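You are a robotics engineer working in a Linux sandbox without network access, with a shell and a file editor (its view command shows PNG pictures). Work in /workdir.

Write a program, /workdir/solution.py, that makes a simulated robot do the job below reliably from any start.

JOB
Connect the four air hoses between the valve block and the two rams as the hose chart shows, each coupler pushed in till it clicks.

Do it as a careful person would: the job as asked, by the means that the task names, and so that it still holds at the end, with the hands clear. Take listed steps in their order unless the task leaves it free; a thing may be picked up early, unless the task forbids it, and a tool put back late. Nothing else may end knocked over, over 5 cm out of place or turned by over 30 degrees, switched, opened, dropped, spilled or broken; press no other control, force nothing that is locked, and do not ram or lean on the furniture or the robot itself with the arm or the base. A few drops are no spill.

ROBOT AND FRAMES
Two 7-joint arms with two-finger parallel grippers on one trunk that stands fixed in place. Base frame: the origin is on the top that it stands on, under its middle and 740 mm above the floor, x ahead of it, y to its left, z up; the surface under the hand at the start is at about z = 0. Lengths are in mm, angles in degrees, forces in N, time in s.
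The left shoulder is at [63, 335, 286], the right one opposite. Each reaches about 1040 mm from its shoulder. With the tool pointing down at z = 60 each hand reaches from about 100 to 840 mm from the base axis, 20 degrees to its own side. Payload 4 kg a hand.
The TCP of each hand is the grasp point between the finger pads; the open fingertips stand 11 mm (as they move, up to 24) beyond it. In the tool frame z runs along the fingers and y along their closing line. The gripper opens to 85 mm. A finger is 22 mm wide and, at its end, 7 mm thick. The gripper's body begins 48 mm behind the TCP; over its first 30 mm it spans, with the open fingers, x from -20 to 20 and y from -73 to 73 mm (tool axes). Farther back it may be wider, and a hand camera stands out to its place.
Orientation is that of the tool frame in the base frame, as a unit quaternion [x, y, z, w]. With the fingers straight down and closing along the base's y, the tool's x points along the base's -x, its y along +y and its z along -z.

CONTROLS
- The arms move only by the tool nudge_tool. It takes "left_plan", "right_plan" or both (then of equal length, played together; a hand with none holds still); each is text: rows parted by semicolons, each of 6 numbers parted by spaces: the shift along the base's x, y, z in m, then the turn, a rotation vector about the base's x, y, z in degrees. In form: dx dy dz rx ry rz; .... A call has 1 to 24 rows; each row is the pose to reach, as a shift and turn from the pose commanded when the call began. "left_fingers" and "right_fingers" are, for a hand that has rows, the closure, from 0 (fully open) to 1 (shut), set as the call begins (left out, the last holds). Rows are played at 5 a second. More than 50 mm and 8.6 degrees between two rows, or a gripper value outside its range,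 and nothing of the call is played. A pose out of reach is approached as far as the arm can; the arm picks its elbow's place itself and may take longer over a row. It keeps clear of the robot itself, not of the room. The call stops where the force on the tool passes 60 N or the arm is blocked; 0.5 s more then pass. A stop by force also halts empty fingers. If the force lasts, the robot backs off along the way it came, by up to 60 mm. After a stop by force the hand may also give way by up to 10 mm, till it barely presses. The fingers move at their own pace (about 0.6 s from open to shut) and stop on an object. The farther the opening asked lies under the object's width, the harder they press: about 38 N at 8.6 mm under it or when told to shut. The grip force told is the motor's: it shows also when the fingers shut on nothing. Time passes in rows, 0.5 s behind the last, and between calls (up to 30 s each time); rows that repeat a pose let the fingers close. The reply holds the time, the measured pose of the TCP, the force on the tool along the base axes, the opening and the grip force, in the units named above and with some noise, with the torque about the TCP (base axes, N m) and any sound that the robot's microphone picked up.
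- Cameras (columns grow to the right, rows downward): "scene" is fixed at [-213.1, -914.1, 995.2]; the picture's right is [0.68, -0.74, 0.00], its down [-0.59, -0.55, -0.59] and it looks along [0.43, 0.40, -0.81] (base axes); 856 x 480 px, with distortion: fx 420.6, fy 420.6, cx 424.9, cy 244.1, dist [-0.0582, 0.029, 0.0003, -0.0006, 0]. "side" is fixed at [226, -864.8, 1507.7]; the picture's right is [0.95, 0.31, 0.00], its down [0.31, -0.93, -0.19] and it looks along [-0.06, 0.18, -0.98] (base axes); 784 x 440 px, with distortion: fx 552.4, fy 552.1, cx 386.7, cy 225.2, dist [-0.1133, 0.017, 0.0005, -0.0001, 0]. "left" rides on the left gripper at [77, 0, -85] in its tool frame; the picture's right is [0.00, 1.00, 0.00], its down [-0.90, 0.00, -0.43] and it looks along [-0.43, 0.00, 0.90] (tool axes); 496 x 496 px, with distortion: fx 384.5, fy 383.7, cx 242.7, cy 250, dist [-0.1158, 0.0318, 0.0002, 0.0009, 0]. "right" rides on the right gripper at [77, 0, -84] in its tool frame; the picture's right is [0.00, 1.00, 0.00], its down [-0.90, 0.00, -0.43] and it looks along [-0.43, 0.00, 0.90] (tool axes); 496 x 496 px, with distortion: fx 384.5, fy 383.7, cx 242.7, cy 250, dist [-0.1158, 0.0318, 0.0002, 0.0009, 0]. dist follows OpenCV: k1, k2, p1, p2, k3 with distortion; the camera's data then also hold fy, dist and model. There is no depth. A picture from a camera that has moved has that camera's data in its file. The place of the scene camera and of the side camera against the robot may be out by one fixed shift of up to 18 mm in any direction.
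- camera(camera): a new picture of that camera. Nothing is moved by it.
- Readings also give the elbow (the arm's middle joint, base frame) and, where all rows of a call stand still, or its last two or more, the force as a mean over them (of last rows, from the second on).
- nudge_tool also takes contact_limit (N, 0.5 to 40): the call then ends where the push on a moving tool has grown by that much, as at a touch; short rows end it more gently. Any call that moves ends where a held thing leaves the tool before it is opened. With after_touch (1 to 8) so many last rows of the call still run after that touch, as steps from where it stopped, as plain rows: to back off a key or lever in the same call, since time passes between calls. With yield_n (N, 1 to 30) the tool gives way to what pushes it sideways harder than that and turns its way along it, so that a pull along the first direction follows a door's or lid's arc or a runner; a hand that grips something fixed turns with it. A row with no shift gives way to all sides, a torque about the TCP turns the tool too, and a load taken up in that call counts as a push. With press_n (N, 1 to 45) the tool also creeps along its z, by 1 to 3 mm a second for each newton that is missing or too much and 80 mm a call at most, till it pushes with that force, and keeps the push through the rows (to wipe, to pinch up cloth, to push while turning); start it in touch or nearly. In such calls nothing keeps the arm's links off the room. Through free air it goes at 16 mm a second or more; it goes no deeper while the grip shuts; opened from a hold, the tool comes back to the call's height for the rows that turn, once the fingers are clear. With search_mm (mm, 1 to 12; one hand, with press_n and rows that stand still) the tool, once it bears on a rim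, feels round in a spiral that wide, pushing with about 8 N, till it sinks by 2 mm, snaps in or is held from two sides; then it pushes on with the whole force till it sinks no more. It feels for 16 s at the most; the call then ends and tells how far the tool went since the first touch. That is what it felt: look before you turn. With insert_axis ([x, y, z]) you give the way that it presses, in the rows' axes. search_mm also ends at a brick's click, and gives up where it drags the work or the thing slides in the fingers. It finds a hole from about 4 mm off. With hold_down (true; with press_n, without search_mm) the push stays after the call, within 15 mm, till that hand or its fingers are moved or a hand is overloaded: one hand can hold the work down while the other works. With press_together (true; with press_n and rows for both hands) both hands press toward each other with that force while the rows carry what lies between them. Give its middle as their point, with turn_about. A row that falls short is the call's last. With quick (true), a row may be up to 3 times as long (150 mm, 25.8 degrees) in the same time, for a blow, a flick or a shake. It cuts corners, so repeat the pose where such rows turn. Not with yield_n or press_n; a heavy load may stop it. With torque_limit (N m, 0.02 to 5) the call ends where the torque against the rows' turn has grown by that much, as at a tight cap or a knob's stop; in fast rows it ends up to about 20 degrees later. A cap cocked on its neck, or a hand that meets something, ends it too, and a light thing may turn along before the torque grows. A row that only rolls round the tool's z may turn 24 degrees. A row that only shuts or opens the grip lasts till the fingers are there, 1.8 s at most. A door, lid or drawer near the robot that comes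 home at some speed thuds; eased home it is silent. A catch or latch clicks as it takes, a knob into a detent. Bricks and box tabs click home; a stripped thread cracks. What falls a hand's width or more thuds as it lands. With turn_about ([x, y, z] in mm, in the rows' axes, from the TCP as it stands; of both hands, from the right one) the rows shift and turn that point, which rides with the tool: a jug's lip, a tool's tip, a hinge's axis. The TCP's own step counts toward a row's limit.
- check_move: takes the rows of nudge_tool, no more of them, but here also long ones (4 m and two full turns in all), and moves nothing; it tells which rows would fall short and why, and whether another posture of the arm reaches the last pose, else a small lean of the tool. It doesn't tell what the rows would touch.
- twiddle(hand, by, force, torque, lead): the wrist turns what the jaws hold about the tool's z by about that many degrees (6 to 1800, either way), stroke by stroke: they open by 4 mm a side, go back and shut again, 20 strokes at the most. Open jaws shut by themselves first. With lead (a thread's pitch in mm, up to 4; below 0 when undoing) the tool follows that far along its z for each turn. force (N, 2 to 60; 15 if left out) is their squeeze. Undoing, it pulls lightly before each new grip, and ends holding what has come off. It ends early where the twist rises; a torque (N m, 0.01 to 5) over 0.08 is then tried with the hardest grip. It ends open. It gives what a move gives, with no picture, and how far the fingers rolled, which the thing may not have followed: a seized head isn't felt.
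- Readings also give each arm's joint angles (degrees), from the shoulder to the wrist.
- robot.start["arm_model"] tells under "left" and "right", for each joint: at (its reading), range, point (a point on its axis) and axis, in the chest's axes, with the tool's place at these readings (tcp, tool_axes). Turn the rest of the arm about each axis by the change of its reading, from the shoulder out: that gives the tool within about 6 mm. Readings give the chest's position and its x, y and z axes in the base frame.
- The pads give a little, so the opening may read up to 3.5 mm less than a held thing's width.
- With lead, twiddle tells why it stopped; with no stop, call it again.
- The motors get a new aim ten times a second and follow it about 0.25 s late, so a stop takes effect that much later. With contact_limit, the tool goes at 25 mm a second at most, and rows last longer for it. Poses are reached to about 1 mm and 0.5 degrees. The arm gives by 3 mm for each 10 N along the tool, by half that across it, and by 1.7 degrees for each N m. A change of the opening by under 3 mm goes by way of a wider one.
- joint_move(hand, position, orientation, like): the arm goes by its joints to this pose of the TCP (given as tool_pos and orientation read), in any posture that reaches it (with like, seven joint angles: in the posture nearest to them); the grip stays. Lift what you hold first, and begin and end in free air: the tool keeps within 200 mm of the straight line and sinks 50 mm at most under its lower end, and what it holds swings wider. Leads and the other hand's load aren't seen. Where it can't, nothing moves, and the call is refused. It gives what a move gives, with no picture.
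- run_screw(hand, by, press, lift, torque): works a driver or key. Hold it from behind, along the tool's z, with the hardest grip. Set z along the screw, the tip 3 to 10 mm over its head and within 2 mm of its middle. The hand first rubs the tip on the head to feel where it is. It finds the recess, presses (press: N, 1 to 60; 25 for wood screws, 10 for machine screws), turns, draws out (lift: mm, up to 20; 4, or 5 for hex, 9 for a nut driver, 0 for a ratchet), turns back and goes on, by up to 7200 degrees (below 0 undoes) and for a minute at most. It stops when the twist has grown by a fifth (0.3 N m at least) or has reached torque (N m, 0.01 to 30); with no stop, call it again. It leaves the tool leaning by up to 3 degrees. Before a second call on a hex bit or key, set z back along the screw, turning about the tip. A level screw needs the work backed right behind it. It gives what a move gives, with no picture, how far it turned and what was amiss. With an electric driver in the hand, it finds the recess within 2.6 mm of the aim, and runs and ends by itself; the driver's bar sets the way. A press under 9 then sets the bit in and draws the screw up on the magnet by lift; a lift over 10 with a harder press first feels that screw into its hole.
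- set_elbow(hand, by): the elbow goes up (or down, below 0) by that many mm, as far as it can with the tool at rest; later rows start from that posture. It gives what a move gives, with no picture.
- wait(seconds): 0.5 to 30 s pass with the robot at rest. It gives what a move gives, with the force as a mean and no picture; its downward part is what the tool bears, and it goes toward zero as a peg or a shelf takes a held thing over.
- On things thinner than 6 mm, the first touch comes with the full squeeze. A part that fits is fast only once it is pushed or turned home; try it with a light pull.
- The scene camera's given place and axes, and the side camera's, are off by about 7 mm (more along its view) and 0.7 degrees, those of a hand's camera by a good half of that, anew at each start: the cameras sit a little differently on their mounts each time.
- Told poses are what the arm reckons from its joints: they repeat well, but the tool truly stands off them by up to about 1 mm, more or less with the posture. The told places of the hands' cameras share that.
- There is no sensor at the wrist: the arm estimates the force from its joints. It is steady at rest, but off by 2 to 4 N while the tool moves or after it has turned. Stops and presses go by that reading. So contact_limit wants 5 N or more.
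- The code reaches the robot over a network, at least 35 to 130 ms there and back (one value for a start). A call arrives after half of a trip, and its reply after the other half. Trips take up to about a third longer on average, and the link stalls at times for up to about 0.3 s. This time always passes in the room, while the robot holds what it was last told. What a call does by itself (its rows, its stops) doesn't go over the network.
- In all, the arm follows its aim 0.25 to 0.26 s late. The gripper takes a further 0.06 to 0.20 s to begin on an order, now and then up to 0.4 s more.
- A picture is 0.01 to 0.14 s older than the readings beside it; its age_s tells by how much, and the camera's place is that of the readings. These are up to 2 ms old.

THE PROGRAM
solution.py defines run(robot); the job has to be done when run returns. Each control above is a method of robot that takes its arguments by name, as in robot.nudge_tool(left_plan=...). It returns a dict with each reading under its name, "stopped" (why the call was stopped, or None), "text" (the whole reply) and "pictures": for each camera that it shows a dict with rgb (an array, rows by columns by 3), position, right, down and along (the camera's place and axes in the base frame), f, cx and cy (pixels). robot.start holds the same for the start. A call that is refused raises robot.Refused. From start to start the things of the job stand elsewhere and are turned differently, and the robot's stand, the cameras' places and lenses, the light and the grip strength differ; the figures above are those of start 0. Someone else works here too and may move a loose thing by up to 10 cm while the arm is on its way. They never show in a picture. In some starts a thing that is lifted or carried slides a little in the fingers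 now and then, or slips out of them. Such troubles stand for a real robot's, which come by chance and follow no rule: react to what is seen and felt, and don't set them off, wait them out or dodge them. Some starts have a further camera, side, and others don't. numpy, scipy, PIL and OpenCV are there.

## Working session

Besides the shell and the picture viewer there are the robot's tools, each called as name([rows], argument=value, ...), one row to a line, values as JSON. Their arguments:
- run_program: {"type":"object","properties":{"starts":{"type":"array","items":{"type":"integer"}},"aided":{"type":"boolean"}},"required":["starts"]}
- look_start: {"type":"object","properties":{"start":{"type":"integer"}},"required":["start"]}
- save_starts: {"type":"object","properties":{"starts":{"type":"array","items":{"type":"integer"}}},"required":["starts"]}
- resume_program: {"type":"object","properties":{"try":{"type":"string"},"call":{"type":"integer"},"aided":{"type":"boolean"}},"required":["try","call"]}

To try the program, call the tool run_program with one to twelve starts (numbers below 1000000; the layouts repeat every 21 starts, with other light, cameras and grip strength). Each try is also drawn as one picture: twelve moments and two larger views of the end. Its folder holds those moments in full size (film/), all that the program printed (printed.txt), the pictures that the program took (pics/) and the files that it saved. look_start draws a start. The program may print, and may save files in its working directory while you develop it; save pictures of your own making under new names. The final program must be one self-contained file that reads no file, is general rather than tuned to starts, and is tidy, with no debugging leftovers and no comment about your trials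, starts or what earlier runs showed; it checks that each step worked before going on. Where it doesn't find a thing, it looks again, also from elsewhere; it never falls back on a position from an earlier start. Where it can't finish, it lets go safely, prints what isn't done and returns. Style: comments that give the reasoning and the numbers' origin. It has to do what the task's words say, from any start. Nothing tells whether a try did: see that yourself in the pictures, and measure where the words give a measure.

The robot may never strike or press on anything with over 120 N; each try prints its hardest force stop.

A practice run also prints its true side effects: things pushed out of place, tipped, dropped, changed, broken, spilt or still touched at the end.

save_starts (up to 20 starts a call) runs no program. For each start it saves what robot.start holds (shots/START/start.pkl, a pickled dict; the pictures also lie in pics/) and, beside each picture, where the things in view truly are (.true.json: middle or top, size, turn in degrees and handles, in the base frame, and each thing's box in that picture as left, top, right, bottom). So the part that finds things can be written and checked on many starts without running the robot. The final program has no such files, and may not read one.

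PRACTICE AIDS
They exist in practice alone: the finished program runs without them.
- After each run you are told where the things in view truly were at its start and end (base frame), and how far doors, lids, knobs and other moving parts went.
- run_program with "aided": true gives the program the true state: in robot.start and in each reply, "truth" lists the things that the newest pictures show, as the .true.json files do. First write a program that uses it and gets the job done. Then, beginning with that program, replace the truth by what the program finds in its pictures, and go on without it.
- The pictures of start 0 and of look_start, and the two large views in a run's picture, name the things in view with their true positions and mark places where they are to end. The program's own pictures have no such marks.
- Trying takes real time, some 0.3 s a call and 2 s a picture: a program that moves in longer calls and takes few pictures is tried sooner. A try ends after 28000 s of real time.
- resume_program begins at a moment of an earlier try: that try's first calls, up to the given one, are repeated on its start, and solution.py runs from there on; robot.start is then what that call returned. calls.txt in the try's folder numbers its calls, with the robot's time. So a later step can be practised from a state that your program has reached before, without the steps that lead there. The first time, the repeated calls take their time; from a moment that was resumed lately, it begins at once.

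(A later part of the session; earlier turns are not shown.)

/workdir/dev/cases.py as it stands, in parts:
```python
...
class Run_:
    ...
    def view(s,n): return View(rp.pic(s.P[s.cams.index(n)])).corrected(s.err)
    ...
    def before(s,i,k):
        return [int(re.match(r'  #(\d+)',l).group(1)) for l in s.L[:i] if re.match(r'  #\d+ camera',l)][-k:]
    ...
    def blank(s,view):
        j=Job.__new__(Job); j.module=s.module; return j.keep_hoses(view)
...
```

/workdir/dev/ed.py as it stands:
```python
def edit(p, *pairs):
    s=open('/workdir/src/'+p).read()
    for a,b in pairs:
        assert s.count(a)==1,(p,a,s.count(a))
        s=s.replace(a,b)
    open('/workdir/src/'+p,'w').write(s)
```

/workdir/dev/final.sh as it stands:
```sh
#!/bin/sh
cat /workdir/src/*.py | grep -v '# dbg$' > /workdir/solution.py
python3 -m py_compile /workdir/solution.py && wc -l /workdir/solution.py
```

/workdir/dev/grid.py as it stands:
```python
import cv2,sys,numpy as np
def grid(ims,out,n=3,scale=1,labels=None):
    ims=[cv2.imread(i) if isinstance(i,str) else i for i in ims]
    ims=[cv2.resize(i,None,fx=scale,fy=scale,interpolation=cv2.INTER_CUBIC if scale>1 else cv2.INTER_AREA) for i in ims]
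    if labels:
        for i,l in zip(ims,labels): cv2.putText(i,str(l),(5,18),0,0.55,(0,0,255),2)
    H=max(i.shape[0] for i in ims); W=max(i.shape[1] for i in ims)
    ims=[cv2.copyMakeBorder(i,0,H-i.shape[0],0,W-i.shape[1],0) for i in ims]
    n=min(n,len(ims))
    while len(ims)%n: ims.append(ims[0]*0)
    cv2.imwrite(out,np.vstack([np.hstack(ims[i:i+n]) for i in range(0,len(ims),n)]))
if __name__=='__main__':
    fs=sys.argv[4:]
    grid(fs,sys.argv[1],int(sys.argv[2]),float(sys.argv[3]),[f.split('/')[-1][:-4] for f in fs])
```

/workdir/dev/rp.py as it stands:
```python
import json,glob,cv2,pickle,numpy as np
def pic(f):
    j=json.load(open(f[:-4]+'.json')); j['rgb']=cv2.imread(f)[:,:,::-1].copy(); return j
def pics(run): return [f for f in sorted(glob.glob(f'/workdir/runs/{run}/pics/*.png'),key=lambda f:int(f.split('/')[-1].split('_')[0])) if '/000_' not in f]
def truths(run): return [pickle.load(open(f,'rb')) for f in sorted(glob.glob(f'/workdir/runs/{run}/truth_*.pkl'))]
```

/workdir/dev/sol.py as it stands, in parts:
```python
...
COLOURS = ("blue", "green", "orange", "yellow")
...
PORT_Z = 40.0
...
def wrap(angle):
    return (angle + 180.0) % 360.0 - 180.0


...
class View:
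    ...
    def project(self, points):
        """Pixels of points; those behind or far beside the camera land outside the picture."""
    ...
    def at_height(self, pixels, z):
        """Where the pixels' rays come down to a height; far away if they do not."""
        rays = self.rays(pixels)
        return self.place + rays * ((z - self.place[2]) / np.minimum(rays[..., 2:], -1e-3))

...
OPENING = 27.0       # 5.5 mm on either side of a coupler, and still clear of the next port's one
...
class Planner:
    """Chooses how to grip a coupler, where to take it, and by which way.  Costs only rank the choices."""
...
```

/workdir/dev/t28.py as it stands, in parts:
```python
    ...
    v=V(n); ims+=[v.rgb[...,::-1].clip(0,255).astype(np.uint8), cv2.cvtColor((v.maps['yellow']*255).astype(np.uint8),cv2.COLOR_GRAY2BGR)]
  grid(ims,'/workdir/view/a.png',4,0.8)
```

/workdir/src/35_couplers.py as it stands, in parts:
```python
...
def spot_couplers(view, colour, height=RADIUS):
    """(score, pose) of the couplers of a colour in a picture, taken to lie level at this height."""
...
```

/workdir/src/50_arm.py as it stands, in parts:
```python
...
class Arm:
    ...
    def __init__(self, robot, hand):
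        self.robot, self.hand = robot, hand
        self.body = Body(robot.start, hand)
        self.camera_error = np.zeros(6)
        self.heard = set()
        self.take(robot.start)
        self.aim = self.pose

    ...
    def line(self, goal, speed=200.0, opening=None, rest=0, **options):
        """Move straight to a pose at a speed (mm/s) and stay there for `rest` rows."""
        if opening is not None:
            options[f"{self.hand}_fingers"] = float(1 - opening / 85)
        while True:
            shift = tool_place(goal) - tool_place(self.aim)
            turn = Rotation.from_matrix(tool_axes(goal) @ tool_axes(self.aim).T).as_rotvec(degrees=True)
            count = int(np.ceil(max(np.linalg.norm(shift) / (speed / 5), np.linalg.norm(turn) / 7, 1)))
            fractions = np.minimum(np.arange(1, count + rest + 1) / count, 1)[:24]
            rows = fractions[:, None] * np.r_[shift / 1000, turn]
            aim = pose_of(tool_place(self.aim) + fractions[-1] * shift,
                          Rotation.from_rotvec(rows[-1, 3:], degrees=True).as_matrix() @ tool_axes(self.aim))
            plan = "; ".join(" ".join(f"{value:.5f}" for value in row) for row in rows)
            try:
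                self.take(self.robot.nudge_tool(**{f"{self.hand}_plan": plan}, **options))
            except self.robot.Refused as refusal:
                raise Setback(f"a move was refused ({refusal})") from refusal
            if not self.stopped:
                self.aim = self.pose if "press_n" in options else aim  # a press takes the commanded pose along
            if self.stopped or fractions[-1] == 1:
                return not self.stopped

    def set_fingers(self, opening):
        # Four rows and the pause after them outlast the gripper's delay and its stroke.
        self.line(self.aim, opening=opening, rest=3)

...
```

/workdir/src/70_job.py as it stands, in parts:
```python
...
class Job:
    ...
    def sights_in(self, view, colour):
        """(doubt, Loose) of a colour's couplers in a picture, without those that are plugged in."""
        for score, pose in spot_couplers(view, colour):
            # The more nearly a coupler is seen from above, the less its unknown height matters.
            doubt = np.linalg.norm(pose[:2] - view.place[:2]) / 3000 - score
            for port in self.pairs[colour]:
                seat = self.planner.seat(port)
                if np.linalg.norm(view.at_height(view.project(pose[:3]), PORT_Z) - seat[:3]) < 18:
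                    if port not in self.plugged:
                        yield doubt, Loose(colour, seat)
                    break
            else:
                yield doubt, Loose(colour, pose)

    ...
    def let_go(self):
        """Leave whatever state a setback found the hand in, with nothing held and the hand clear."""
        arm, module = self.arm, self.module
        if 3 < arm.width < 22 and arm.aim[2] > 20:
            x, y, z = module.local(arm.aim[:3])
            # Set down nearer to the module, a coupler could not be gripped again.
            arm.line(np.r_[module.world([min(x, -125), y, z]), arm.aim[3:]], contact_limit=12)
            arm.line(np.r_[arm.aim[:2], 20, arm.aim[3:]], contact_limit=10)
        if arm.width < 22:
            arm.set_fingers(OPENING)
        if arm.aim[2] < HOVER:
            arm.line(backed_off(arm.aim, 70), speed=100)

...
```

run_program(starts=[140,161,182,142,130,133,135,126,146,144,132,162], aided=true)

```text
start 140: the program ran to its end; ended at 742 s after 264 calls; force stops 0; side effects: none; picture: runs/027_start140/film.png
truly, at the start (base frame, mm): blue air hose middle [198.0, -239.0, 4.0]; blue coupler middle [240.0, -62.0, 8.0], turned 170.0 degrees; blue coupler middle [119.0, -404.0, 8.0], turned -29.0 degrees; orange air hose middle [256.0, -760.0, 4.0]; orange coupler middle [261.0, -566.0, 8.0], turned -2.0 degrees; orange coupler middle [238.0, -952.0, 8.0], turned 176.0 degrees; green air hose middle [18.0, -660.0, 4.0]; green coupler middle [1.0, -447.0, 8.0], turned 3.0 degrees; green coupler middle [20.0, -873.0, 8.0], turned -178.0 degrees; yellow air hose middle [187.0, -289.0, 7.0]; yellow coupler middle [123.0, -106.0, 8.0], turned 17.0 degrees; yellow coupler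 middle [243.0, -474.0, 8.0], turned -161.0 degrees; hose chart middle [506.0, -602.0, 183.0], turned -94.0 degrees; star cookie middle [385.0, 75.0, 14.0], turned -60.0 degrees; star cookie middle [275.0, 60.0, 14.0], turned 9.0 degrees; sugar topper middle [265.0, 145.0, 31.0], turned -90.0 degrees
truly, at the end (base frame, mm): blue air hose middle [162.0, -442.0, 23.0]; blue coupler middle [259.0, -402.0, 40.0], turned 89.0 degrees; blue coupler middle [259.0, -483.0, 40.0], turned 91.0 degrees; orange air hose middle [162.0, -613.0, 29.0]; orange coupler middle [259.0, -698.0, 40.0], turned -94.0 degrees; orange coupler middle [259.0, -528.0, 40.0], turned -92.0 degrees; green air hose middle [165.0, -446.0, 28.0]; green coupler middle [259.0, -318.0, 40.0], turned -90.0 degrees; green coupler middle [259.0, -572.0, 40.0], turned -89.0 degrees; yellow air hose middle [161.0, -701.0, 28.0]; yellow coupler middle [259.0, -618.0, 40.0], turned -87.0 degrees; yellow coupler middle [259.0, -782.0, 40.0], turned -89.0 degrees; hose chart middle [506.0, -602.0, 183.0], turned -94.0 degrees
FAULT: aim off -1.0 3.2
FAULT: aim off -3.9 0.6
All four hoses are connected.

start 161: the program ran to its end; ended at 786 s after 285 calls; force stops 0; side effects: none; picture: runs/027_start161/film.png
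truly, at the start (base frame, mm): blue air hose middle [198.0, -239.0, 4.0]; blue coupler middle [240.0, -62.0, 8.0], turned 170.0 degrees; blue coupler middle [119.0, -404.0, 8.0], turned -29.0 degrees; orange air hose middle [256.0, -760.0, 4.0]; orange coupler middle [261.0, -566.0, 8.0], turned -2.0 degrees; orange coupler middle [238.0, -952.0, 8.0], turned 176.0 degrees; green air hose middle [18.0, -660.0, 4.0]; green coupler middle [1.0, -447.0, 8.0], turned 3.0 degrees; green coupler middle [20.0, -873.0, 8.0], turned -178.0 degrees; yellow air hose middle [187.0, -289.0, 7.0]; yellow coupler middle [123.0, -106.0, 8.0], turned 17.0 degrees; yellow coupler middle [243.0, -474.0, 8.0], turned -161.0 degrees; hose chart middle [506.0, -602.0, 183.0], turned -94.0 degrees; star cookie middle [385.0, 75.0, 14.0], turned -60.0 degrees; star cookie middle [275.0, 60.0, 14.0], turned 9.0 degrees; fondant ring middle [190.0, 45.0, 14.0], turned -90.0 degrees
truly, at the end (base frame, mm): blue air hose middle [162.0, -442.0, 22.0]; blue coupler middle [259.0, -402.0, 40.0], turned 90.0 degrees; blue coupler middle [259.0, -483.0, 40.0], turned 90.0 degrees; orange air hose middle [162.0, -613.0, 28.0]; orange coupler middle [259.0, -698.0, 39.0], turned -67.0 degrees; orange coupler middle [259.0, -528.0, 40.0], turned -92.0 degrees; green air hose middle [165.0, -446.0, 28.0]; green coupler middle [259.0, -318.0, 40.0], turned -89.0 degrees; green coupler middle [259.0, -572.0, 40.0], turned -90.0 degrees; yellow air hose middle [161.0, -700.0, 28.0]; yellow coupler middle [259.0, -617.0, 40.0], turned -90.0 degrees; yellow coupler middle [259.0, -782.0, 40.0], turned -89.0 degrees; hose chart middle [506.0, -602.0, 183.0], turned -94.0 degrees
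FAULT: aim off -1.7 3.6
FAULT: aim off -2.3 1.6
All four hoses are connected.

start 182: the program ran to its end; ended at 736 s after 266 calls; force stops 0; side effects: none; picture: runs/027_start182/film.png
truly, at the start (base frame, mm): blue air hose middle [198.0, -239.0, 4.0]; blue coupler middle [240.0, -62.0, 8.0], turned 170.0 degrees; blue coupler middle [119.0, -404.0, 8.0], turned -29.0 degrees; orange air hose middle [256.0, -760.0, 4.0]; orange coupler middle [261.0, -566.0, 8.0], turned -2.0 degrees; orange coupler middle [238.0, -952.0, 8.0], turned 176.0 degrees; green air hose middle [18.0, -660.0, 4.0]; green coupler middle [1.0, -447.0, 8.0], turned 3.0 degrees; green coupler middle [20.0, -873.0, 8.0], turned -178.0 degrees; yellow air hose middle [187.0, -289.0, 7.0]; yellow coupler middle [123.0, -106.0, 8.0], turned 17.0 degrees; yellow coupler middle [243.0, -474.0, 8.0], turned -161.0 degrees; hose chart middle [506.0, -602.0, 183.0], turned -94.0 degrees; star cookie middle [385.0, 75.0, 14.0], turned -60.0 degrees; star cookie middle [275.0, 60.0, 14.0], turned 9.0 degrees; sugar topper middle [265.0, 145.0, 31.0], turned -90.0 degrees
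truly, at the end (base frame, mm): blue air hose middle [162.0, -442.0, 22.0]; blue coupler middle [259.0, -402.0, 40.0], turned 88.0 degrees; blue coupler middle [259.0, -483.0, 40.0], turned 92.0 degrees; orange air hose middle [162.0, -613.0, 28.0]; orange coupler middle [259.0, -698.0, 40.0], turned -88.0 degrees; orange coupler middle [259.0, -528.0, 40.0], turned -99.0 degrees; green air hose middle [164.0, -447.0, 27.0]; green coupler middle [259.0, -318.0, 40.0], turned -88.0 degrees; green coupler middle [259.0, -572.0, 40.0], turned 117.0 degrees; yellow air hose middle [161.0, -700.0, 29.0]; yellow coupler middle [259.0, -618.0, 40.0], turned -90.0 degrees; yellow coupler middle [259.0, -782.0, 40.0], turned -89.0 degrees; hose chart middle [506.0, -602.0, 183.0], turned -94.0 degrees
FAULT: aim off 2.6 1.9
FAULT: aim off 3.6 -1.9
All four hoses are connected.

start 142: the program ran to its end; ended at 772 s after 311 calls; force stops 0; side effects: none; picture: runs/027_start142/film.png
truly, at the start (base frame, mm): blue air hose middle [249.0, -419.0, 4.0]; blue coupler middle [193.0, -244.0, 8.0], turned 17.0 degrees; blue coupler middle [293.0, -598.0, 8.0], turned -165.0 degrees; orange air hose middle [155.0, -681.0, 7.0]; orange coupler middle [210.0, -495.0, 8.0], turned -20.0 degrees; orange coupler middle [98.0, -866.0, 8.0], turned 164.0 degrees; green air hose middle [185.0, -692.0, 4.0]; green coupler middle [132.0, -486.0, 8.0], turned 12.0 degrees; green coupler middle [210.0, -903.0, 8.0], turned -177.0 degrees; yellow air hose middle [200.0, -385.0, 4.0]; yellow coupler middle [148.0, -198.0, 8.0], turned 14.0 degrees; yellow coupler middle [236.0, -575.0, 8.0], turned -170.0 degrees; hose chart middle [543.0, -624.0, 183.0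], turned -94.0 degrees; star cookie middle [435.0, 75.0, 14.0], turned -60.0 degrees; star cookie middle [325.0, 60.0, 14.0], turned 9.0 degrees; sugar topper middle [315.0, 145.0, 31.0], turned -90.0 degrees
truly, at the end (base frame, mm): blue air hose middle [211.0, -443.0, 26.0]; blue coupler middle [309.0, -402.0, 40.0], turned 82.0 degrees; blue coupler middle [309.0, -483.0, 40.0], turned -99.0 degrees; orange air hose middle [212.0, -613.0, 27.0]; orange coupler middle [309.0, -528.0, 40.0], turned -80.0 degrees; orange coupler middle [309.0, -698.0, 40.0], turned -92.0 degrees; green air hose middle [214.0, -446.0, 31.0]; green coupler middle [309.0, -318.0, 40.0], turned 101.0 degrees; green coupler middle [308.0, -573.0, 40.0], turned -90.0 degrees; yellow air hose middle [212.0, -699.0, 25.0]; yellow coupler middle [309.0, -782.0, 40.0], turned 89.0 degrees; yellow coupler middle [309.0, -618.0, 40.0], turned -100.0 degrees; hose chart middle [543.0, -624.0, 183.0], turned -94.0 degrees
FAULT: aim off -2.8 2.7
FAULT: aim off 2.2 -3.3
orange hose: it did not click in
blue hose: shifted for a better grip
All four hoses are connected.

start 130: the program ran to its end; ended at 845 s after 336 calls; force stops 0; side effects: none; picture: runs/027_start130/film.png
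truly, at the start (base frame, mm): blue air hose middle [243.0, -381.0, 4.0]; blue coupler middle [182.0, -208.0, 8.0], turned 18.0 degrees; blue coupler middle [292.0, -558.0, 8.0], turned -164.0 degrees; orange air hose middle [212.0, -687.0, 4.0]; orange coupler middle [180.0, -496.0, 8.0], turned 9.0 degrees; orange coupler middle [232.0, -880.0, 8.0], turned -173.0 degrees; green air hose middle [64.0, -639.0, 4.0]; green coupler middle [61.0, -426.0, 8.0], turned 0.0 degrees; green coupler middle [52.0, -852.0, 8.0], turned 178.0 degrees; yellow air hose middle [305.0, -280.0, 4.0]; yellow coupler middle [316.0, -87.0, 8.0], turned -6.0 degrees; yellow coupler middle [291.0, -474.0, 8.0], turned 177.0 degrees; star cookie middle [435.0, 75.0, 14.0], turned -60.0 degrees; star cookie middle [325.0, 60.0, 14.0], turned 9.0 degrees; sugar topper middle [315.0, 145.0, 31.0], turned -90.0 degrees; fondant ring middle [240.0, 45.0, 14.0], turned -90.0 degrees
truly, at the end (base frame, mm): blue air hose middle [211.0, -443.0, 28.0]; blue coupler middle [309.0, -402.0, 40.0], turned -89.0 degrees; blue coupler middle [309.0, -483.0, 40.0], turned -88.0 degrees; orange air hose middle [212.0, -613.0, 29.0]; orange coupler middle [309.0, -698.0, 40.0], turned 128.0 degrees; orange coupler middle [309.0, -528.0, 40.0], turned -91.0 degrees; green air hose middle [214.0, -446.0, 33.0]; green coupler middle [309.0, -318.0, 40.0], turned 88.0 degrees; green coupler middle [309.0, -573.0, 40.0], turned 87.0 degrees; yellow air hose middle [212.0, -701.0, 25.0]; yellow coupler middle [309.0, -618.0, 40.0], turned -88.0 degrees; yellow coupler middle [309.0, -782.0, 40.0], turned -88.0 degrees; hose chart middle [531.0, -533.0, 183.0], turned -89.0 degrees
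ROOM -1
yellow hose: it is not in the fingers
yellow hose: another hose lies in the fingers' way
yellow hose: shifted for a better grip
FAULT: aim off 0.8 3.5
blue hose: shifted for a better grip
FAULT: aim off -3.1 1.0
All four hoses are connected.

start 133: the program ran to its end; ended at 714 s after 285 calls; force stops 0; side effects: none; picture: runs/027_start133/film.png
truly, at the start (base frame, mm): blue air hose middle [233.0, -395.0, 4.0]; blue coupler middle [166.0, -224.0, 8.0], turned 20.0 degrees; blue coupler middle [288.0, -570.0, 8.0], turned -161.0 degrees; orange air hose middle [120.0, -736.0, 4.0]; orange coupler middle [95.0, -544.0, 8.0], turned 7.0 degrees; orange coupler middle [133.0, -929.0, 8.0], turned -175.0 degrees; green air hose middle [255.0, -757.0, 4.0]; green coupler middle [190.0, -554.0, 8.0], turned 17.0 degrees; green coupler middle [307.0, -964.0, 8.0], turned -165.0 degrees; yellow air hose middle [279.0, -267.0, 5.0]; yellow coupler middle [316.0, -77.0, 8.0], turned 167.0 degrees; yellow coupler middle [232.0, -455.0, 8.0], turned -26.0 degrees; hose chart middle [540.0, -560.0, 183.0], turned -92.0 degrees; star cookie middle [435.0, 75.0, 14.0], turned -60.0 degrees; star cookie middle [325.0, 60.0, 14.0], turned 9.0 degrees; fondant ring middle [240.0, 45.0, 14.0], turned -90.0 degrees
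truly, at the end (base frame, mm): blue air hose middle [211.0, -443.0, 26.0]; blue coupler middle [309.0, -402.0, 40.0], turned 81.0 degrees; blue coupler middle [309.0, -483.0, 40.0], turned -92.0 degrees; orange air hose middle [212.0, -613.0, 27.0]; orange coupler middle [309.0, -528.0, 40.0], turned -64.0 degrees; orange coupler middle [309.0, -698.0, 40.0], turned -94.0 degrees; green air hose middle [214.0, -445.0, 30.0]; green coupler middle [309.0, -318.0, 40.0], turned -58.0 degrees; green coupler middle [309.0, -573.0, 40.0], turned -90.0 degrees; yellow air hose middle [212.0, -700.0, 26.0]; yellow coupler middle [309.0, -782.0, 40.0], turned 91.0 degrees; yellow coupler middle [309.0, -618.0, 40.0], turned 90.0 degrees; hose chart middle [540.0, -560.0, 183.0], turned -92.0 degrees
blue hose: shifted for a better grip
FAULT: aim off -3.2 -1.7
FAULT: aim off -3.6 -2.3
All four hoses are connected.

start 135: the program ran to its end; ended at 869 s after 334 calls; force stops 0; side effects: none; picture: runs/027_start135/film.png
truly, at the start (base frame, mm): blue air hose middle [227.0, -330.0, 4.0]; blue coupler middle [166.0, -157.0, 8.0], turned 15.0 degrees; blue coupler middle [291.0, -502.0, 8.0], turned -157.0 degrees; orange air hose middle [137.0, -641.0, 4.0]; orange coupler middle [106.0, -450.0, 8.0], turned 8.0 degrees; orange coupler middle [156.0, -834.0, 8.0], turned -173.0 degrees; green air hose middle [73.0, -647.0, 4.0]; green coupler middle [33.0, -438.0, 8.0], turned 10.0 degrees; green coupler middle [100.0, -859.0, 8.0], turned -172.0 degrees; yellow air hose middle [275.0, -301.0, 7.0]; yellow coupler middle [332.0, -116.0, 8.0], turned -17.0 degrees; yellow coupler middle [198.0, -478.0, 8.0], turned 158.0 degrees;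 star cookie middle [325.0, 110.0, 14.0], turned 9.0 degrees; star cookie middle [435.0, 125.0, 14.0], turned -60.0 degrees; fondant ring middle [240.0, 95.0, 14.0], turned -90.0 degrees; sugar topper middle [315.0, 195.0, 31.0], turned -90.0 degrees
truly, at the end (base frame, mm): blue air hose middle [212.0, -396.0, 25.0]; blue coupler middle [309.0, -433.0, 40.0], turned -92.0 degrees; blue coupler middle [309.0, -352.0, 40.0], turned -88.0 degrees; orange air hose middle [212.0, -563.0, 29.0]; orange coupler middle [309.0, -648.0, 39.0], turned -78.0 degrees; orange coupler middle [309.0, -478.0, 40.0], turned -91.0 degrees; green air hose middle [214.0, -395.0, 31.0]; green coupler middle [310.0, -268.0, 40.0], turned 90.0 degrees; green coupler middle [309.0, -523.0, 40.0], turned -90.0 degrees; yellow air hose middle [211.0, -650.0, 28.0]; yellow coupler middle [309.0, -567.0, 40.0], turned -90.0 degrees; yellow coupler middle [309.0, -732.0, 40.0], turned -90.0 degrees; hose chart middle [521.0, -485.0, 183.0], turned -96.0 degrees
FAULT: aim off 3.4 0.5
FAULT: aim off -3.8 2.2
orange hose: it did not find its port
blue hose: shifted for a better grip
All four hoses are connected.

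start 126: the program ran to its end; ended at 658 s after 265 calls; force stops 0; side effects: none; picture: runs/027_start126/film.png
truly, at the start (base frame, mm): blue air hose middle [224.0, -239.0, 7.0]; blue coupler middle [229.0, -57.0, 8.0], turned 2.0 degrees; blue coupler middle [179.0, -415.0, 8.0], turned 176.0 degrees; orange air hose middle [292.0, -769.0, 4.0]; orange coupler middle [299.0, -575.0, 8.0], turned -3.0 degrees; orange coupler middle [272.0, -961.0, 8.0], turned 175.0 degrees; green air hose middle [89.0, -711.0, 4.0]; green coupler middle [35.0, -504.0, 8.0], turned 14.0 degrees; green coupler middle [130.0, -920.0, 8.0], turned -168.0 degrees; yellow air hose middle [222.0, -393.0, 4.0]; yellow coupler middle [200.0, -201.0, 8.0], turned 4.0 degrees; yellow coupler middle [233.0, -587.0, 8.0], turned -177.0 degrees; hose chart middle [499.0, -531.0, 183.0], turned -93.0 degrees; star cookie middle [435.0, 75.0, 14.0], turned -60.0 degrees; star cookie middle [325.0, 60.0, 14.0], turned 9.0 degrees; sugar topper middle [315.0, 145.0, 31.0], turned -90.0 degrees
truly, at the end (base frame, mm): blue air hose middle [211.0, -443.0, 26.0]; blue coupler middle [309.0, -402.0, 40.0], turned -88.0 degrees; blue coupler middle [309.0, -483.0, 40.0], turned -88.0 degrees; orange air hose middle [213.0, -612.0, 26.0]; orange coupler middle [309.0, -698.0, 40.0], turned 89.0 degrees; orange coupler middle [309.0, -528.0, 40.0], turned -90.0 degrees; green air hose middle [214.0, -445.0, 30.0]; green coupler middle [309.0, -318.0, 40.0], turned 88.0 degrees; green coupler middle [309.0, -573.0, 40.0], turned -92.0 degrees; yellow air hose middle [212.0, -700.0, 25.0]; yellow coupler middle [309.0, -618.0, 39.0], turned 80.0 degrees; yellow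 coupler middle [309.0, -782.0, 40.0], turned 85.0 degrees; hose chart middle [499.0, -531.0, 183.0], turned -93.0 degrees
FAULT: aim off -0.8 4.2
ROOM 1
FAULT: aim off -2.7 2.0
All four hoses are connected.

start 146: the program ran to its end; ended at 854 s after 323 calls; force stops 0; side effects: none; picture: runs/027_start146/film.png
truly, at the start (base frame, mm): blue air hose middle [254.0, -202.0, 4.0]; blue coupler middle [193.0, -28.0, 8.0], turned 18.0 degrees; blue coupler middle [303.0, -379.0, 8.0], turned -164.0 degrees; orange air hose middle [190.0, -757.0, 4.0]; orange coupler middle [241.0, -570.0, 8.0], turned -16.0 degrees; orange coupler middle [127.0, -940.0, 8.0], turned 162.0 degrees; green air hose middle [71.0, -630.0, 4.0]; green coupler middle [73.0, -416.0, 8.0], turned -1.0 degrees; green coupler middle [55.0, -843.0, 8.0], turned 177.0 degrees; yellow air hose middle [165.0, -296.0, 4.0]; yellow coupler middle [119.0, -108.0, 8.0], turned 13.0 degrees; yellow coupler middle [199.0, -487.0, 8.0], turned -169.0 degrees; hose chart middle [541.0, -500.0, 183.0], turned -89.0 degrees; star cookie middle [435.0, 125.0, 14.0], turned -60.0 degrees; star cookie middle [325.0, 110.0, 14.0], turned 9.0 degrees; pastry board middle [355.0, 195.0, 4.0], turned -90.0 degrees
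truly, at the end (base frame, mm): blue air hose middle [212.0, -395.0, 24.0]; blue coupler middle [309.0, -433.0, 40.0], turned 98.0 degrees; blue coupler middle [309.0, -352.0, 40.0], turned -85.0 degrees; orange air hose middle [213.0, -563.0, 25.0]; orange coupler middle [309.0, -478.0, 40.0], turned 89.0 degrees; orange coupler middle [309.0, -648.0, 40.0], turned 87.0 degrees; green air hose middle [215.0, -395.0, 29.0]; green coupler middle [309.0, -268.0, 40.0], turned 90.0 degrees; green coupler middle [309.0, -522.0, 40.0], turned 95.0 degrees; yellow air hose middle [211.0, -650.0, 30.0]; yellow coupler middle [309.0, -568.0, 40.0], turned -89.0 degrees; yellow coupler middle [310.0, -732.0, 40.0], turned -90.0 degrees; hose chart middle [541.0, -500.0, 183.0], turned -89.0 degrees
FAULT: aim off -4.1 0.6
orange hose: it did not click in
FAULT: aim off -1.9 -3.0
ROOM -1
yellow hose: the fingers did not get down beside it
All four hoses are connected.

start 144: the program ran to its end; ended at 1152 s after 373 calls; force stops 0; side effects: none; picture: runs/027_start144/film.png
truly, at the start (base frame, mm): blue air hose middle [213.0, -367.0, 8.0]; blue coupler middle [143.0, -197.0, 8.0], turned -153.0 degrees; blue coupler middle [277.0, -540.0, 8.0], turned 13.0 degrees; orange air hose middle [200.0, -624.0, 4.0]; orange coupler middle [136.0, -441.0, 8.0], turned 18.0 degrees; orange coupler middle [251.0, -811.0, 8.0], turned -164.0 degrees; green air hose middle [180.0, -728.0, 4.0]; green coupler middle [146.0, -517.0, 8.0], turned 8.0 degrees; green coupler middle [199.0, -941.0, 8.0], turned -174.0 degrees; yellow air hose middle [265.0, -311.0, 4.0]; yellow coupler middle [277.0, -119.0, 8.0], turned 1.0 degrees; yellow coupler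 middle [215.0, -496.0, 8.0], turned 162.0 degrees; star cookie middle [435.0, 125.0, 14.0], turned -60.0 degrees; star cookie middle [325.0, 110.0, 14.0], turned 9.0 degrees; fondant ring middle [240.0, 95.0, 14.0], turned -90.0 degrees
truly, at the end (base frame, mm): blue air hose middle [211.0, -394.0, 23.0]; blue coupler middle [307.0, -433.0, 40.0], turned 92.0 degrees; blue coupler middle [309.0, -352.0, 40.0], turned 90.0 degrees; orange air hose middle [212.0, -562.0, 28.0]; orange coupler middle [309.0, -648.0, 40.0], turned 86.0 degrees; orange coupler middle [309.0, -478.0, 40.0], turned -91.0 degrees; green air hose middle [215.0, -395.0, 30.0]; green coupler middle [309.0, -268.0, 40.0], turned 91.0 degrees; green coupler middle [309.0, -523.0, 40.0], turned 91.0 degrees; yellow air hose middle [211.0, -650.0, 27.0]; yellow coupler middle [309.0, -568.0, 40.0], turned -89.0 degrees; yellow coupler middle [309.0, -732.0, 40.0], turned -90.0 degrees; hose chart middle [544.0, -469.0, 183.0], turned -74.0 degrees
blue hose: it cannot be reached
blue hose: it cannot be reached
blue hose: it cannot be reached
blue hose: it cannot be reached
blue hose: it cannot be reached
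blue hose: it cannot be reached
blue hose: it cannot be reached
blue hose: it cannot be reached
FAULT: aim off 3.3 -2.3
FAULT: aim off 3.7 -1.5
All four hoses are connected.

start 132: the program ran to its end; ended at 587 s after 252 calls; force stops 0; side effects: none; picture: runs/027_start132/film.png
truly, at the start (base frame, mm): blue air hose middle [344.0, 144.0, 7.0]; blue coupler middle [181.0, 61.0, 8.0], turned 119.0 degrees; blue coupler middle [519.0, 194.0, 8.0], turned -77.0 degrees; orange air hose middle [520.0, 476.0, 4.0]; orange coupler middle [373.0, 350.0, 8.0], turned 130.0 degrees; orange coupler middle [675.0, 592.0, 8.0], turned -52.0 degrees; green air hose middle [593.0, 449.0, 4.0]; green coupler middle [418.0, 327.0, 8.0], turned 124.0 degrees; green coupler middle [776.0, 559.0, 8.0], turned -58.0 degrees; yellow air hose middle [348.0, 109.0, 4.0]; yellow coupler middle [226.0, -42.0, 8.0], turned 138.0 degrees; yellow coupler middle [476.0, 254.0, 8.0], turned -41.0 degrees; hose chart middle [257.0, 567.0, 183.0], turned 43.0 degrees
truly, at the end (base frame, mm): blue air hose middle [340.0, 215.0, 28.0]; blue coupler middle [242.0, 256.0, 40.0], turned -136.0 degrees; blue coupler middle [299.0, 313.0, 40.0], turned 45.0 degrees; orange air hose middle [460.0, 336.0, 27.0]; orange coupler middle [331.0, 344.0, 40.0], turned 45.0 degrees; orange coupler middle [451.0, 465.0, 40.0], turned 44.0 degrees; green air hose middle [341.0, 219.0, 33.0]; green coupler middle [183.0, 196.0, 40.0], turned 44.0 degrees; green coupler middle [363.0, 376.0, 40.0], turned 45.0 degrees; yellow air hose middle [521.0, 397.0, 24.0]; yellow coupler middle [394.0, 408.0, 40.0], turned 46.0 degrees; yellow coupler middle [511.0, 524.0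, 40.0], turned 47.0 degrees; hose chart middle [257.0, 567.0, 183.0], turned 43.0 degrees
FAULT: aim off -4.0 -1.9
FAULT: aim off -2.7 0.6
All four hoses are connected.

start 162: the program ran to its end; ended at 606 s after 251 calls; force stops 0; side effects: none; picture: runs/027_start162/film.png
truly, at the start (base frame, mm): blue air hose middle [207.0, 62.0, 4.0]; blue coupler middle [64.0, -52.0, 8.0], turned 128.0 degrees; blue coupler middle [358.0, 168.0, 8.0], turned -54.0 degrees; orange air hose middle [631.0, 417.0, 7.0]; orange coupler middle [685.0, 238.0, 8.0], turned -155.0 degrees; orange coupler middle [661.0, 600.0, 8.0], turned -20.0 degrees; green air hose middle [539.0, 314.0, 4.0]; green coupler middle [441.0, 124.0, 8.0], turned 153.0 degrees; green coupler middle [642.0, 501.0, 8.0], turned -24.0 degrees; yellow air hose middle [233.0, 173.0, 4.0]; yellow coupler middle [119.0, 17.0, 8.0], turned 143.0 degrees; yellow coupler middle [357.0, 322.0, 8.0], turned -39.0 degrees; hose chart middle [251.0, 562.0, 183.0], turned 46.0 degrees
truly, at the end (base frame, mm): blue air hose middle [340.0, 215.0, 28.0]; blue coupler middle [299.0, 313.0, 40.0], turned 46.0 degrees; blue coupler middle [242.0, 256.0, 40.0], turned 45.0 degrees; orange air hose middle [460.0, 336.0, 27.0]; orange coupler middle [331.0, 344.0, 40.0], turned 45.0 degrees; orange coupler middle [451.0, 465.0, 40.0], turned 45.0 degrees; green air hose middle [341.0, 217.0, 33.0]; green coupler middle [183.0, 196.0, 40.0], turned 47.0 degrees; green coupler middle [363.0, 375.0, 40.0], turned 46.0 degrees; yellow air hose middle [522.0, 397.0, 29.0]; yellow coupler middle [511.0, 524.0, 40.0], turned 53.0 degrees; yellow coupler middle [394.0, 408.0, 40.0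], turned -147.0 degrees; hose chart middle [251.0, 562.0, 183.0], turned 46.0 degrees
FAULT: aim off -1.3 -3.2
FAULT: aim off 1.7 3.9
All four hoses are connected.
```

```bash
cd /workdir; sh dev/final.sh; f(){ sed 's/q=\[.*dq=[0-9]*//; s/real=[^ ]*//' | cut -c1-${1:-200}; }; echo == 144; grep -n "cannot be reached" runs/027_start144/log.txt | head -3; n=$(grep -n "cannot be reached" runs/027_start144/log.txt | head -1 | cut -d: -f1); sed -n "$((n-12)),$((n+14))p" runs/027_start144/log.txt | cut -c1-330; echo; grep -n "REFUSED" runs/027_start144/log.txt | cut -c1-220 | head -8; grep -c REFUSED runs/027_*/log.txt; grep -B10 "blue hose: connected to valve 1" runs/027_start144/log.txt | f 150; grep "seat" runs/027_start144/log.txt; echo == 130; grep -B2 -A12 ROOM runs/027_start130/log.txt | f 130;  echo == 146; grep -B2 -A9 ROOM runs/027_start146/log.txt | f 130; python3 - <<'EOF'
import sys,re; sys.path.insert(0,'dev')
from cases import *
from grid import grid
ims=[];lab=[]
for run in ('027_start130','027_start146','027_start126'):
    R=Run_(run)
    for i,l in enumerate(R.L):
        if l.startswith('ROOM') or "fingers' way" in l:
            for n in R.before(i,2): ims.append(R.P[R.cams.index(n)]); lab.append(f'{run[-3:]} {n}')
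R=Run_('027_start144'); i=next(i for i,l in enumerate(R.L) if 'cannot be reached' in l)
for n in R.before(i,2): ims.append(R.P[R.cams.index(n)]); lab.append(f'144 {n}')
grid(ims,'view/a.png',5,0.62,lab)
EOF
```

```text
1720 /workdir/solution.py
== 144
78:blue hose: it cannot be reached
93:blue hose: it cannot be reached
140:blue hose: it cannot be reached
  #52 joint r t=165 real=5.2/543 p=[ 180.2 -830.1  416.2] F=[-2.2 -1.1 -1.9] w=85.1 q=[ -68   34    0   41   16  110 -108] dq=0  
  #53 camera right 2.3s
  #54 joint r t=169 real=4.4/551 p=[ 180.5 -499.8  417.5] F=[-1.1  0.7 -2. ] w=85.1 q=[ -40   -6    0   94   11  104 -139] dq=0  
  #55 camera right 1.6s
  #56 joint r t=185 real=16.4/570 p=[ 180.6 -169.5  416.7] F=[ 0.  -1.6 -0.8] w=85.1 q=[ 34  -7  -3  95 -10 105 141] dq=3  
  #57 camera right 2.2s
   blue 0 [-19.   67.5  40. ] 0 cost -50.0 (2.3, 2, 9, array([0., 0.]))
  #58 joint r t=202 real=19.8/593 p=[ 345.2 -406.6  176.9] F=[-1.2  1.3  0.8] w=85.1 q=[  -4   18    2  115   10   61 -150] dq=2  
  #59 camera right 2.9s
  #60 joint r t=204 real=2.8/599 p=[ 300.8 -448.2  140.8] F=[-0.4  1.1  0.8] w=85.1 q=[ -37   14   -2  128  -10   44 -137] dq=2  
  #61 camera right 1.5s
measured [ 303.7 -419.1    8.   292.9   -0.     0. ] guess [ 300.9 -432.4   40.    -0.    -0.     0. ]
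blue hose: it cannot be reached
  #62 nudge r t=209 real=4.7/610 p=[ 301.  -448.   140.8] F=[-0.9  1.4  1.1] w=85.1 q=[ -37   14   -2  128  -10   44 -137] dq=0  
  #63 joint r t=224 real=17.4/628 p=[ 180.3 -169.8  417.2] F=[ 0.7  1.4 -0.6] w=85.1 q=[ 37  -7   0  95 -10 105 141] dq=1  
  #64 camera right 2.6s
  #65 joint r t=240 real=17.7/651 p=[ 180.4 -499.9  416.6] F=[-2.5  3.1 -0.1] w=85.1 q=[ -38   -6    2   95   10  104 -139] dq=2  
  #66 camera right 2.5s
  #67 joint r t=244 real=4.4/658 p=[ 180.4 -829.6  417.3] F=[-1.   2.1 -1.8] w=85.1 q=[ -63   34   12   41    9  110 -104] dq=4  
  #68 camera right 1.2s
   blue 0 [-19.   67.5  40. ] 0 cost -25.0 (1.7, 2, 9, array([0., 0.]))
  #69 joint r t=248 real=6.0/667 p=[ 293.  -663.9  314.6] F=[-1.4  1.2  0.7] w=85.1 q=[ -28   19   13   88   20   83 -136] dq=0  
  #70 joint r t=250 real=2.6/670 p=[ 344.5 -406.3  176.9] F=[-1.4  1.6  0.1] w=85.1 q=[  -6   18    0  114   11   62 -151] dq=0  
  #71 camera right 2.4s
  #72 joint r t=252 real=3.0/675 p=[ 300.7 -448.8  140.5] F=[-0.2  1.6 -0.4] w=85.1 q=[ -36   14   -1  128  -11   43 -137] dq=1  
  #73 camera right 2.0s
measured [ 303.8 -419.     8.   292.8   -0.     0. ] guess [ 300.9 -432.4   40.    -0.    -0.     0. ]

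runs/027_start126/log.txt:0
runs/027_start130/log.txt:0
runs/027_start132/log.txt:0
runs/027_start133/log.txt:1
runs/027_start135/log.txt:0
runs/027_start140/log.txt:0
runs/027_start142/log.txt:0
runs/027_start144/log.txt:0
runs/027_start146/log.txt:0
runs/027_start161/log.txt:4
runs/027_start162/log.txt:0
runs/027_start182/log.txt:0
  #263 nudge r t=864  p=[ 304.2 -432.6   56.3] F=[-26.9  -4.8   5. ] w=15.7   
  #264 nudge r t=865  p=[ 304.  -433.2   56.1] F=[-28.6  -3.8   3.8] w=15.7   
  #265 nudge r t=866  p=[ 303.9 -431.9   56.4] F=[-28.1  -6.5   1.8] w=15.7   
  #266 nudge r t=866  p=[ 303.3 -432.6   57.4] F=[-30.1  -6.8   3.3] w=15.7   
  #267 nudge r t=868  p=[ 305.3 -432.5   55. ] F=[-21.7  -5.4   6.1] w=15.7   heard: snap
  #268 nudge r t=869  p=[ 304.5 -432.8   56.4] F=[ 6.7  3.3 -4.8] w=15.7   
pull -4.46039809980554 4.05393084270927 {'snap'}
  #269 nudge r t=870  p=[ 304.4 -432.6   56.5] F=[-18.7  -4.3   2.7] w=15.7   
  #270 nudge r t=872  p=[ 304.8 -432.    56.6] F=[-5.4  1.   1.1] w=26.9   
  #271 nudge r t=873  p=[ 311.4 -432.8  126.4] F=[-2.5 -0.5 -1.9] w=26.9   
blue hose: connected to valve 1
  seat 1 0.8
  seat 2 3.3
  seat 0 0.7
  seat 4 0.4
  seat 3 0.2
  seat 6 False
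  seat 5 False
  seat 7 False
  seat 6 0.1
  seat 5 -0.8
  seat 7 -1.1
== 130
measured [  63.8 -869.6    8.   250.6   -0.     0. ] guess [  61.1 -872.5    8.   252.     0.     0. ]
taken (0, 83) 7 0 [ 0.  0.  0. -0. -0.  0.] way yaws [-108. -109. -109. -109.  -44.    0.    0.    0.    0.] top 110.0
ROOM -1
  #61 nudge r t=193  p=[  69.5 -871.2  109.9] F=[-2.2  4.9 -3.7] w=21.7   
  #62 nudge r t=194  p=[  68.8 -872.    54.7] F=[-3.3  5.6 -4.2] w=21.7   
  #63 nudge r t=196  p=[  69.4 -872.7   38.5] F=[1.6 1.7 1.2] w=21.1  stopped in row 1 (right hand): the force on the tool changed
  #64 nudge r t=197  p=[  69.2 -871.8   35.6] F=[2.5 1.3 4.5] w=22.0   
  #65 nudge r t=199  p=[  69.1 -871.1   24.3] F=[ 3.2 -0.1  5.2] w=52.7   
  #66 nudge r t=200  p=[  69.6 -871.3   29.6] F=[ 2.8 -1.   3.5] w=52.1   
  #67 nudge r t=201  p=[  63.6 -869.8   26. ] F=[0.1 0.6 3.5] w=52.4   
  #68 nudge r t=207  p=[  63.4 -870.4   26.6] F=[-0.8  2.3  5.2] w=23.6   
yellow hose: it is not in the fingers
  #69 nudge r t=208  p=[  63.7 -869.6   94.6] F=[-0.7  2.   0.1] w=0.0   
  #70 nudge r t=210  p=[  63.5 -869.7   94.2] F=[-0.6  1.7 -0.2] w=85.2   
  #71 joint r t=214  p=[ 179.7 -879.9  347. ] F=[ 0.8 -5.6  2.1] w=85.2   
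== 146
measured [  68.6 -822.1    8.   252.6   -0.     0. ] guess [  68.9 -823.8    8.   253.7    0.     0. ]
taken (0, 404) 7 0 [ 0.  0.  0. -0. -0.  0.] way yaws [-106. -107. -107. -107.  -43.    0.    0.    0.    0.] top 110.0
ROOM -1
  #156 nudge r t=424  p=[  73.9 -823.8  109.9] F=[ 6.4 -1.1  5.9] w=20.8   
  #157 nudge r t=425  p=[  73.9 -823.3   55. ] F=[ 6.9 -0.5  5.6] w=20.8   
  #158 nudge r t=427  p=[  75.2 -824.2   32.4] F=[ 1.4 -0.6  4.1] w=20.8  stopped in row 1 (right hand): the force on the tool cha
  #159 nudge r t=428  p=[  76.1 -824.5   31.5] F=[ 3.4 -0.6  9.5] w=20.5   
  #160 nudge r t=430  p=[  75.2 -824.9   27.7] F=[ 3.2 -0.8  9.4] w=51.2   
  #161 nudge r t=432  p=[  73.8 -823.7   29. ] F=[ 1.5 -0.4 -0.5] w=50.5   
  #162 nudge r t=432  p=[  70.  -823.1   28.2] F=[ 1.7 -1.3  5.8] w=50.8   
yellow hose: the fingers did not get down beside it
  #163 nudge r t=434  p=[  68.9 -821.7   95.5] F=[-1.  -0.4 -1. ] w=50.5   
```

View /workdir/view/a.png

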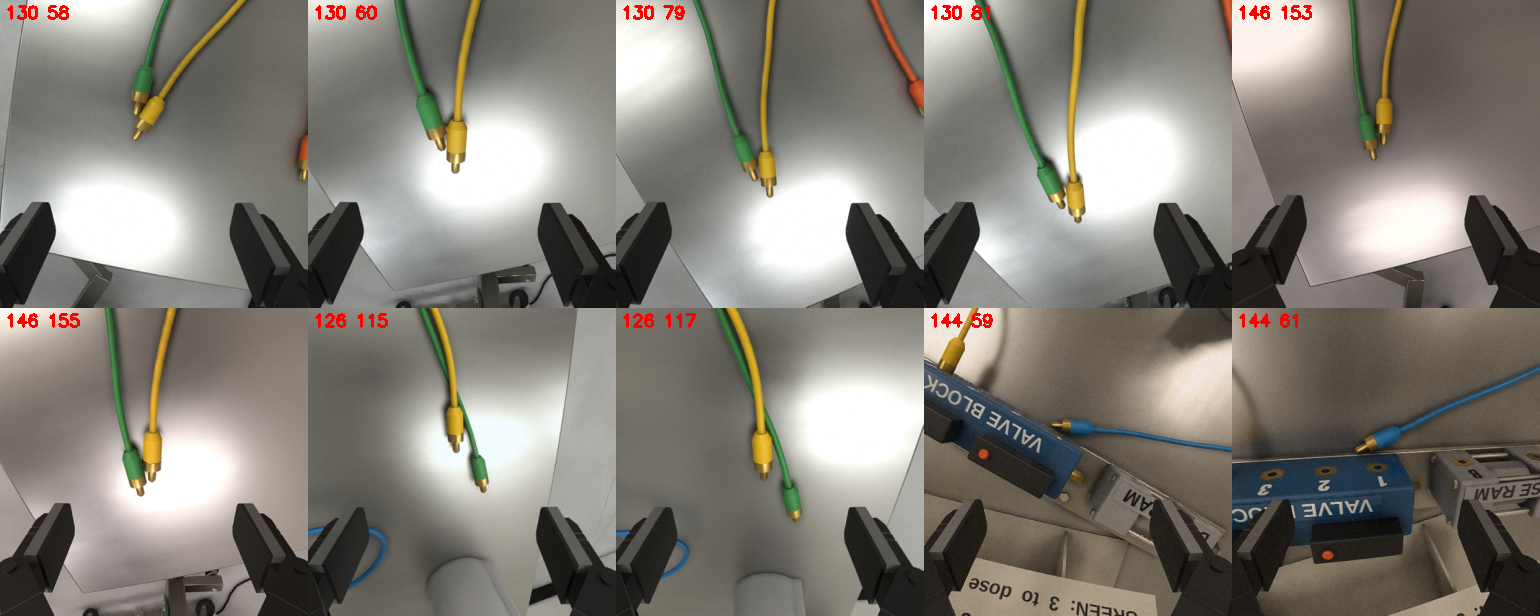

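```bash
cd /workdir; grep -h "^  seat" runs/02[0-7]*/log.txt | awk '$3!="False"{print $3}' | sort -g | uniq -c | awk '{printf "%s:%s ",$2,$1}'; echo; grep "^  seat" runs/02[0-7]*/log.txt | awk '$4!="False" && ($4=="inf" || $4+0>1.7)'; cat > /tmp/e3.py <<'EOF'
import sys
sys.path.insert(0,'dev')
from ed import edit
edit('50_arm.py',
("""        self.heard = set()
""",
"""        self.heard, self.shut = set(), False
"""),
("""            options[f"{self.hand}_fingers"] = float(1 - opening / 85)
""",
"""            options[f"{self.hand}_fingers"] = float(1 - opening / 85)
            self.shut = opening == 0
"""))
edit('70_job.py',
("""                if np.linalg.norm(view.at_height(view.project(pose[:3]), PORT_Z) - seat[:3]) < 18:
""",
"""                raised = view.at_height(view.project(pose[:3]), PORT_Z)
                # One that lies on the table under the port seldom points into it as well.
                if np.linalg.norm(raised - seat[:3]) < 18 and abs(wrap(pose[3] - seat[3])) < 35:
"""),
("""        if 3 < arm.width < 22 and arm.aim[2] > 20:
""",
"""        if arm.shut and arm.width > 3 and arm.aim[2] > 20:
"""),
("""        if arm.width < 22:
            arm.set_fingers(OPENING)
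""",
"""        if arm.shut:
            arm.set_fingers(max(OPENING, arm.width + 8))  # they may hold two things
"""))
EOF
python3 /tmp/e3.py; sh dev/build.sh; cat > dev/t29.py <<'EOF'
import sys; sys.path.insert(0,'/workdir/dev')
from cases import *
# yaw of sightings that coincide with a seat, in survey pictures
pairs={'blue':(1,2),'green':(0,4),'orange':(3,6),'yellow':(5,7)}
out=[]
for run in ('027_start144','027_start132','027_start140','027_start135'):
    R=Run_(run); pl=Planner(None,R.module,pairs,set())
    for n in R.cams[6:]:
        v=R.view(n)
        if v.place[2]<430: continue
        R.blank(v)
        for c in COLOURS:
            for s,pose in spot_couplers(v,c):
                for p in pairs[c]:
                    seat=pl.seat(p)
                    if np.linalg.norm(v.at_height(v.project(pose[:3]),PORT_Z)-seat[:3])<18: out.append(round(float(wrap(pose[3]-seat[3]))))
print(len(out),sorted(out))
EOF
timeout 400 python3 dev/t29.py
```

```text
-2.4:1 -2.3:1 -2.0:1 -1.8:1 -1.7:3 -1.5:4 -1.4:5 -1.3:6 -1.2:6 -1.1:2 -1.0:5 -0.9:7 -0.8:7 -0.7:6 -0.6:10 -0.5:6 -0.4:13 -0.3:9 -0.2:9 -0.1:8 -0.0:4 0.0:7 0.1:12 0.2:8 0.3:12 0.4:8 0.5:5 0.6:9 0.7:9 0.8:6 0.9:5 1.0:3 1.1:3 1.5:2 1.7:1 1.8:1 3.3:1 inf:2 
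runs/026_start119/log.txt:  seat 5 inf
runs/027_start133/log.txt:  seat 0 1.8
runs/027_start144/log.txt:  seat 2 3.3
runs/027_start182/log.txt:  seat 5 inf
106 [-68, -68, -68, -68, -68, -68, -68, -68, -68, -68, -68, -67, -15, -15, -15, -14, -14, -14, -14, -14, -14, -14, -12, -11, -10, -9, -8, -7, -7, -7, -6, -6, -6, -5, -5, -5, -4, -4, -4, -4, -4, -3, -2, -2, -1, -1, -1, -1, -1, -1, -1, -1, 0, 0, 0, 0, 0, 0, 0, 0, 0, 0, 0, 0, 1, 1, 1, 1, 1, 1, 1, 1, 1, 2, 2, 2, 2, 2, 2, 3, 3, 3, 3, 4, 4, 4, 4, 4, 4, 4, 4, 4, 5, 5, 5, 5, 6, 6, 6, 6, 7, 7, 8, 8, 8, 9]
```

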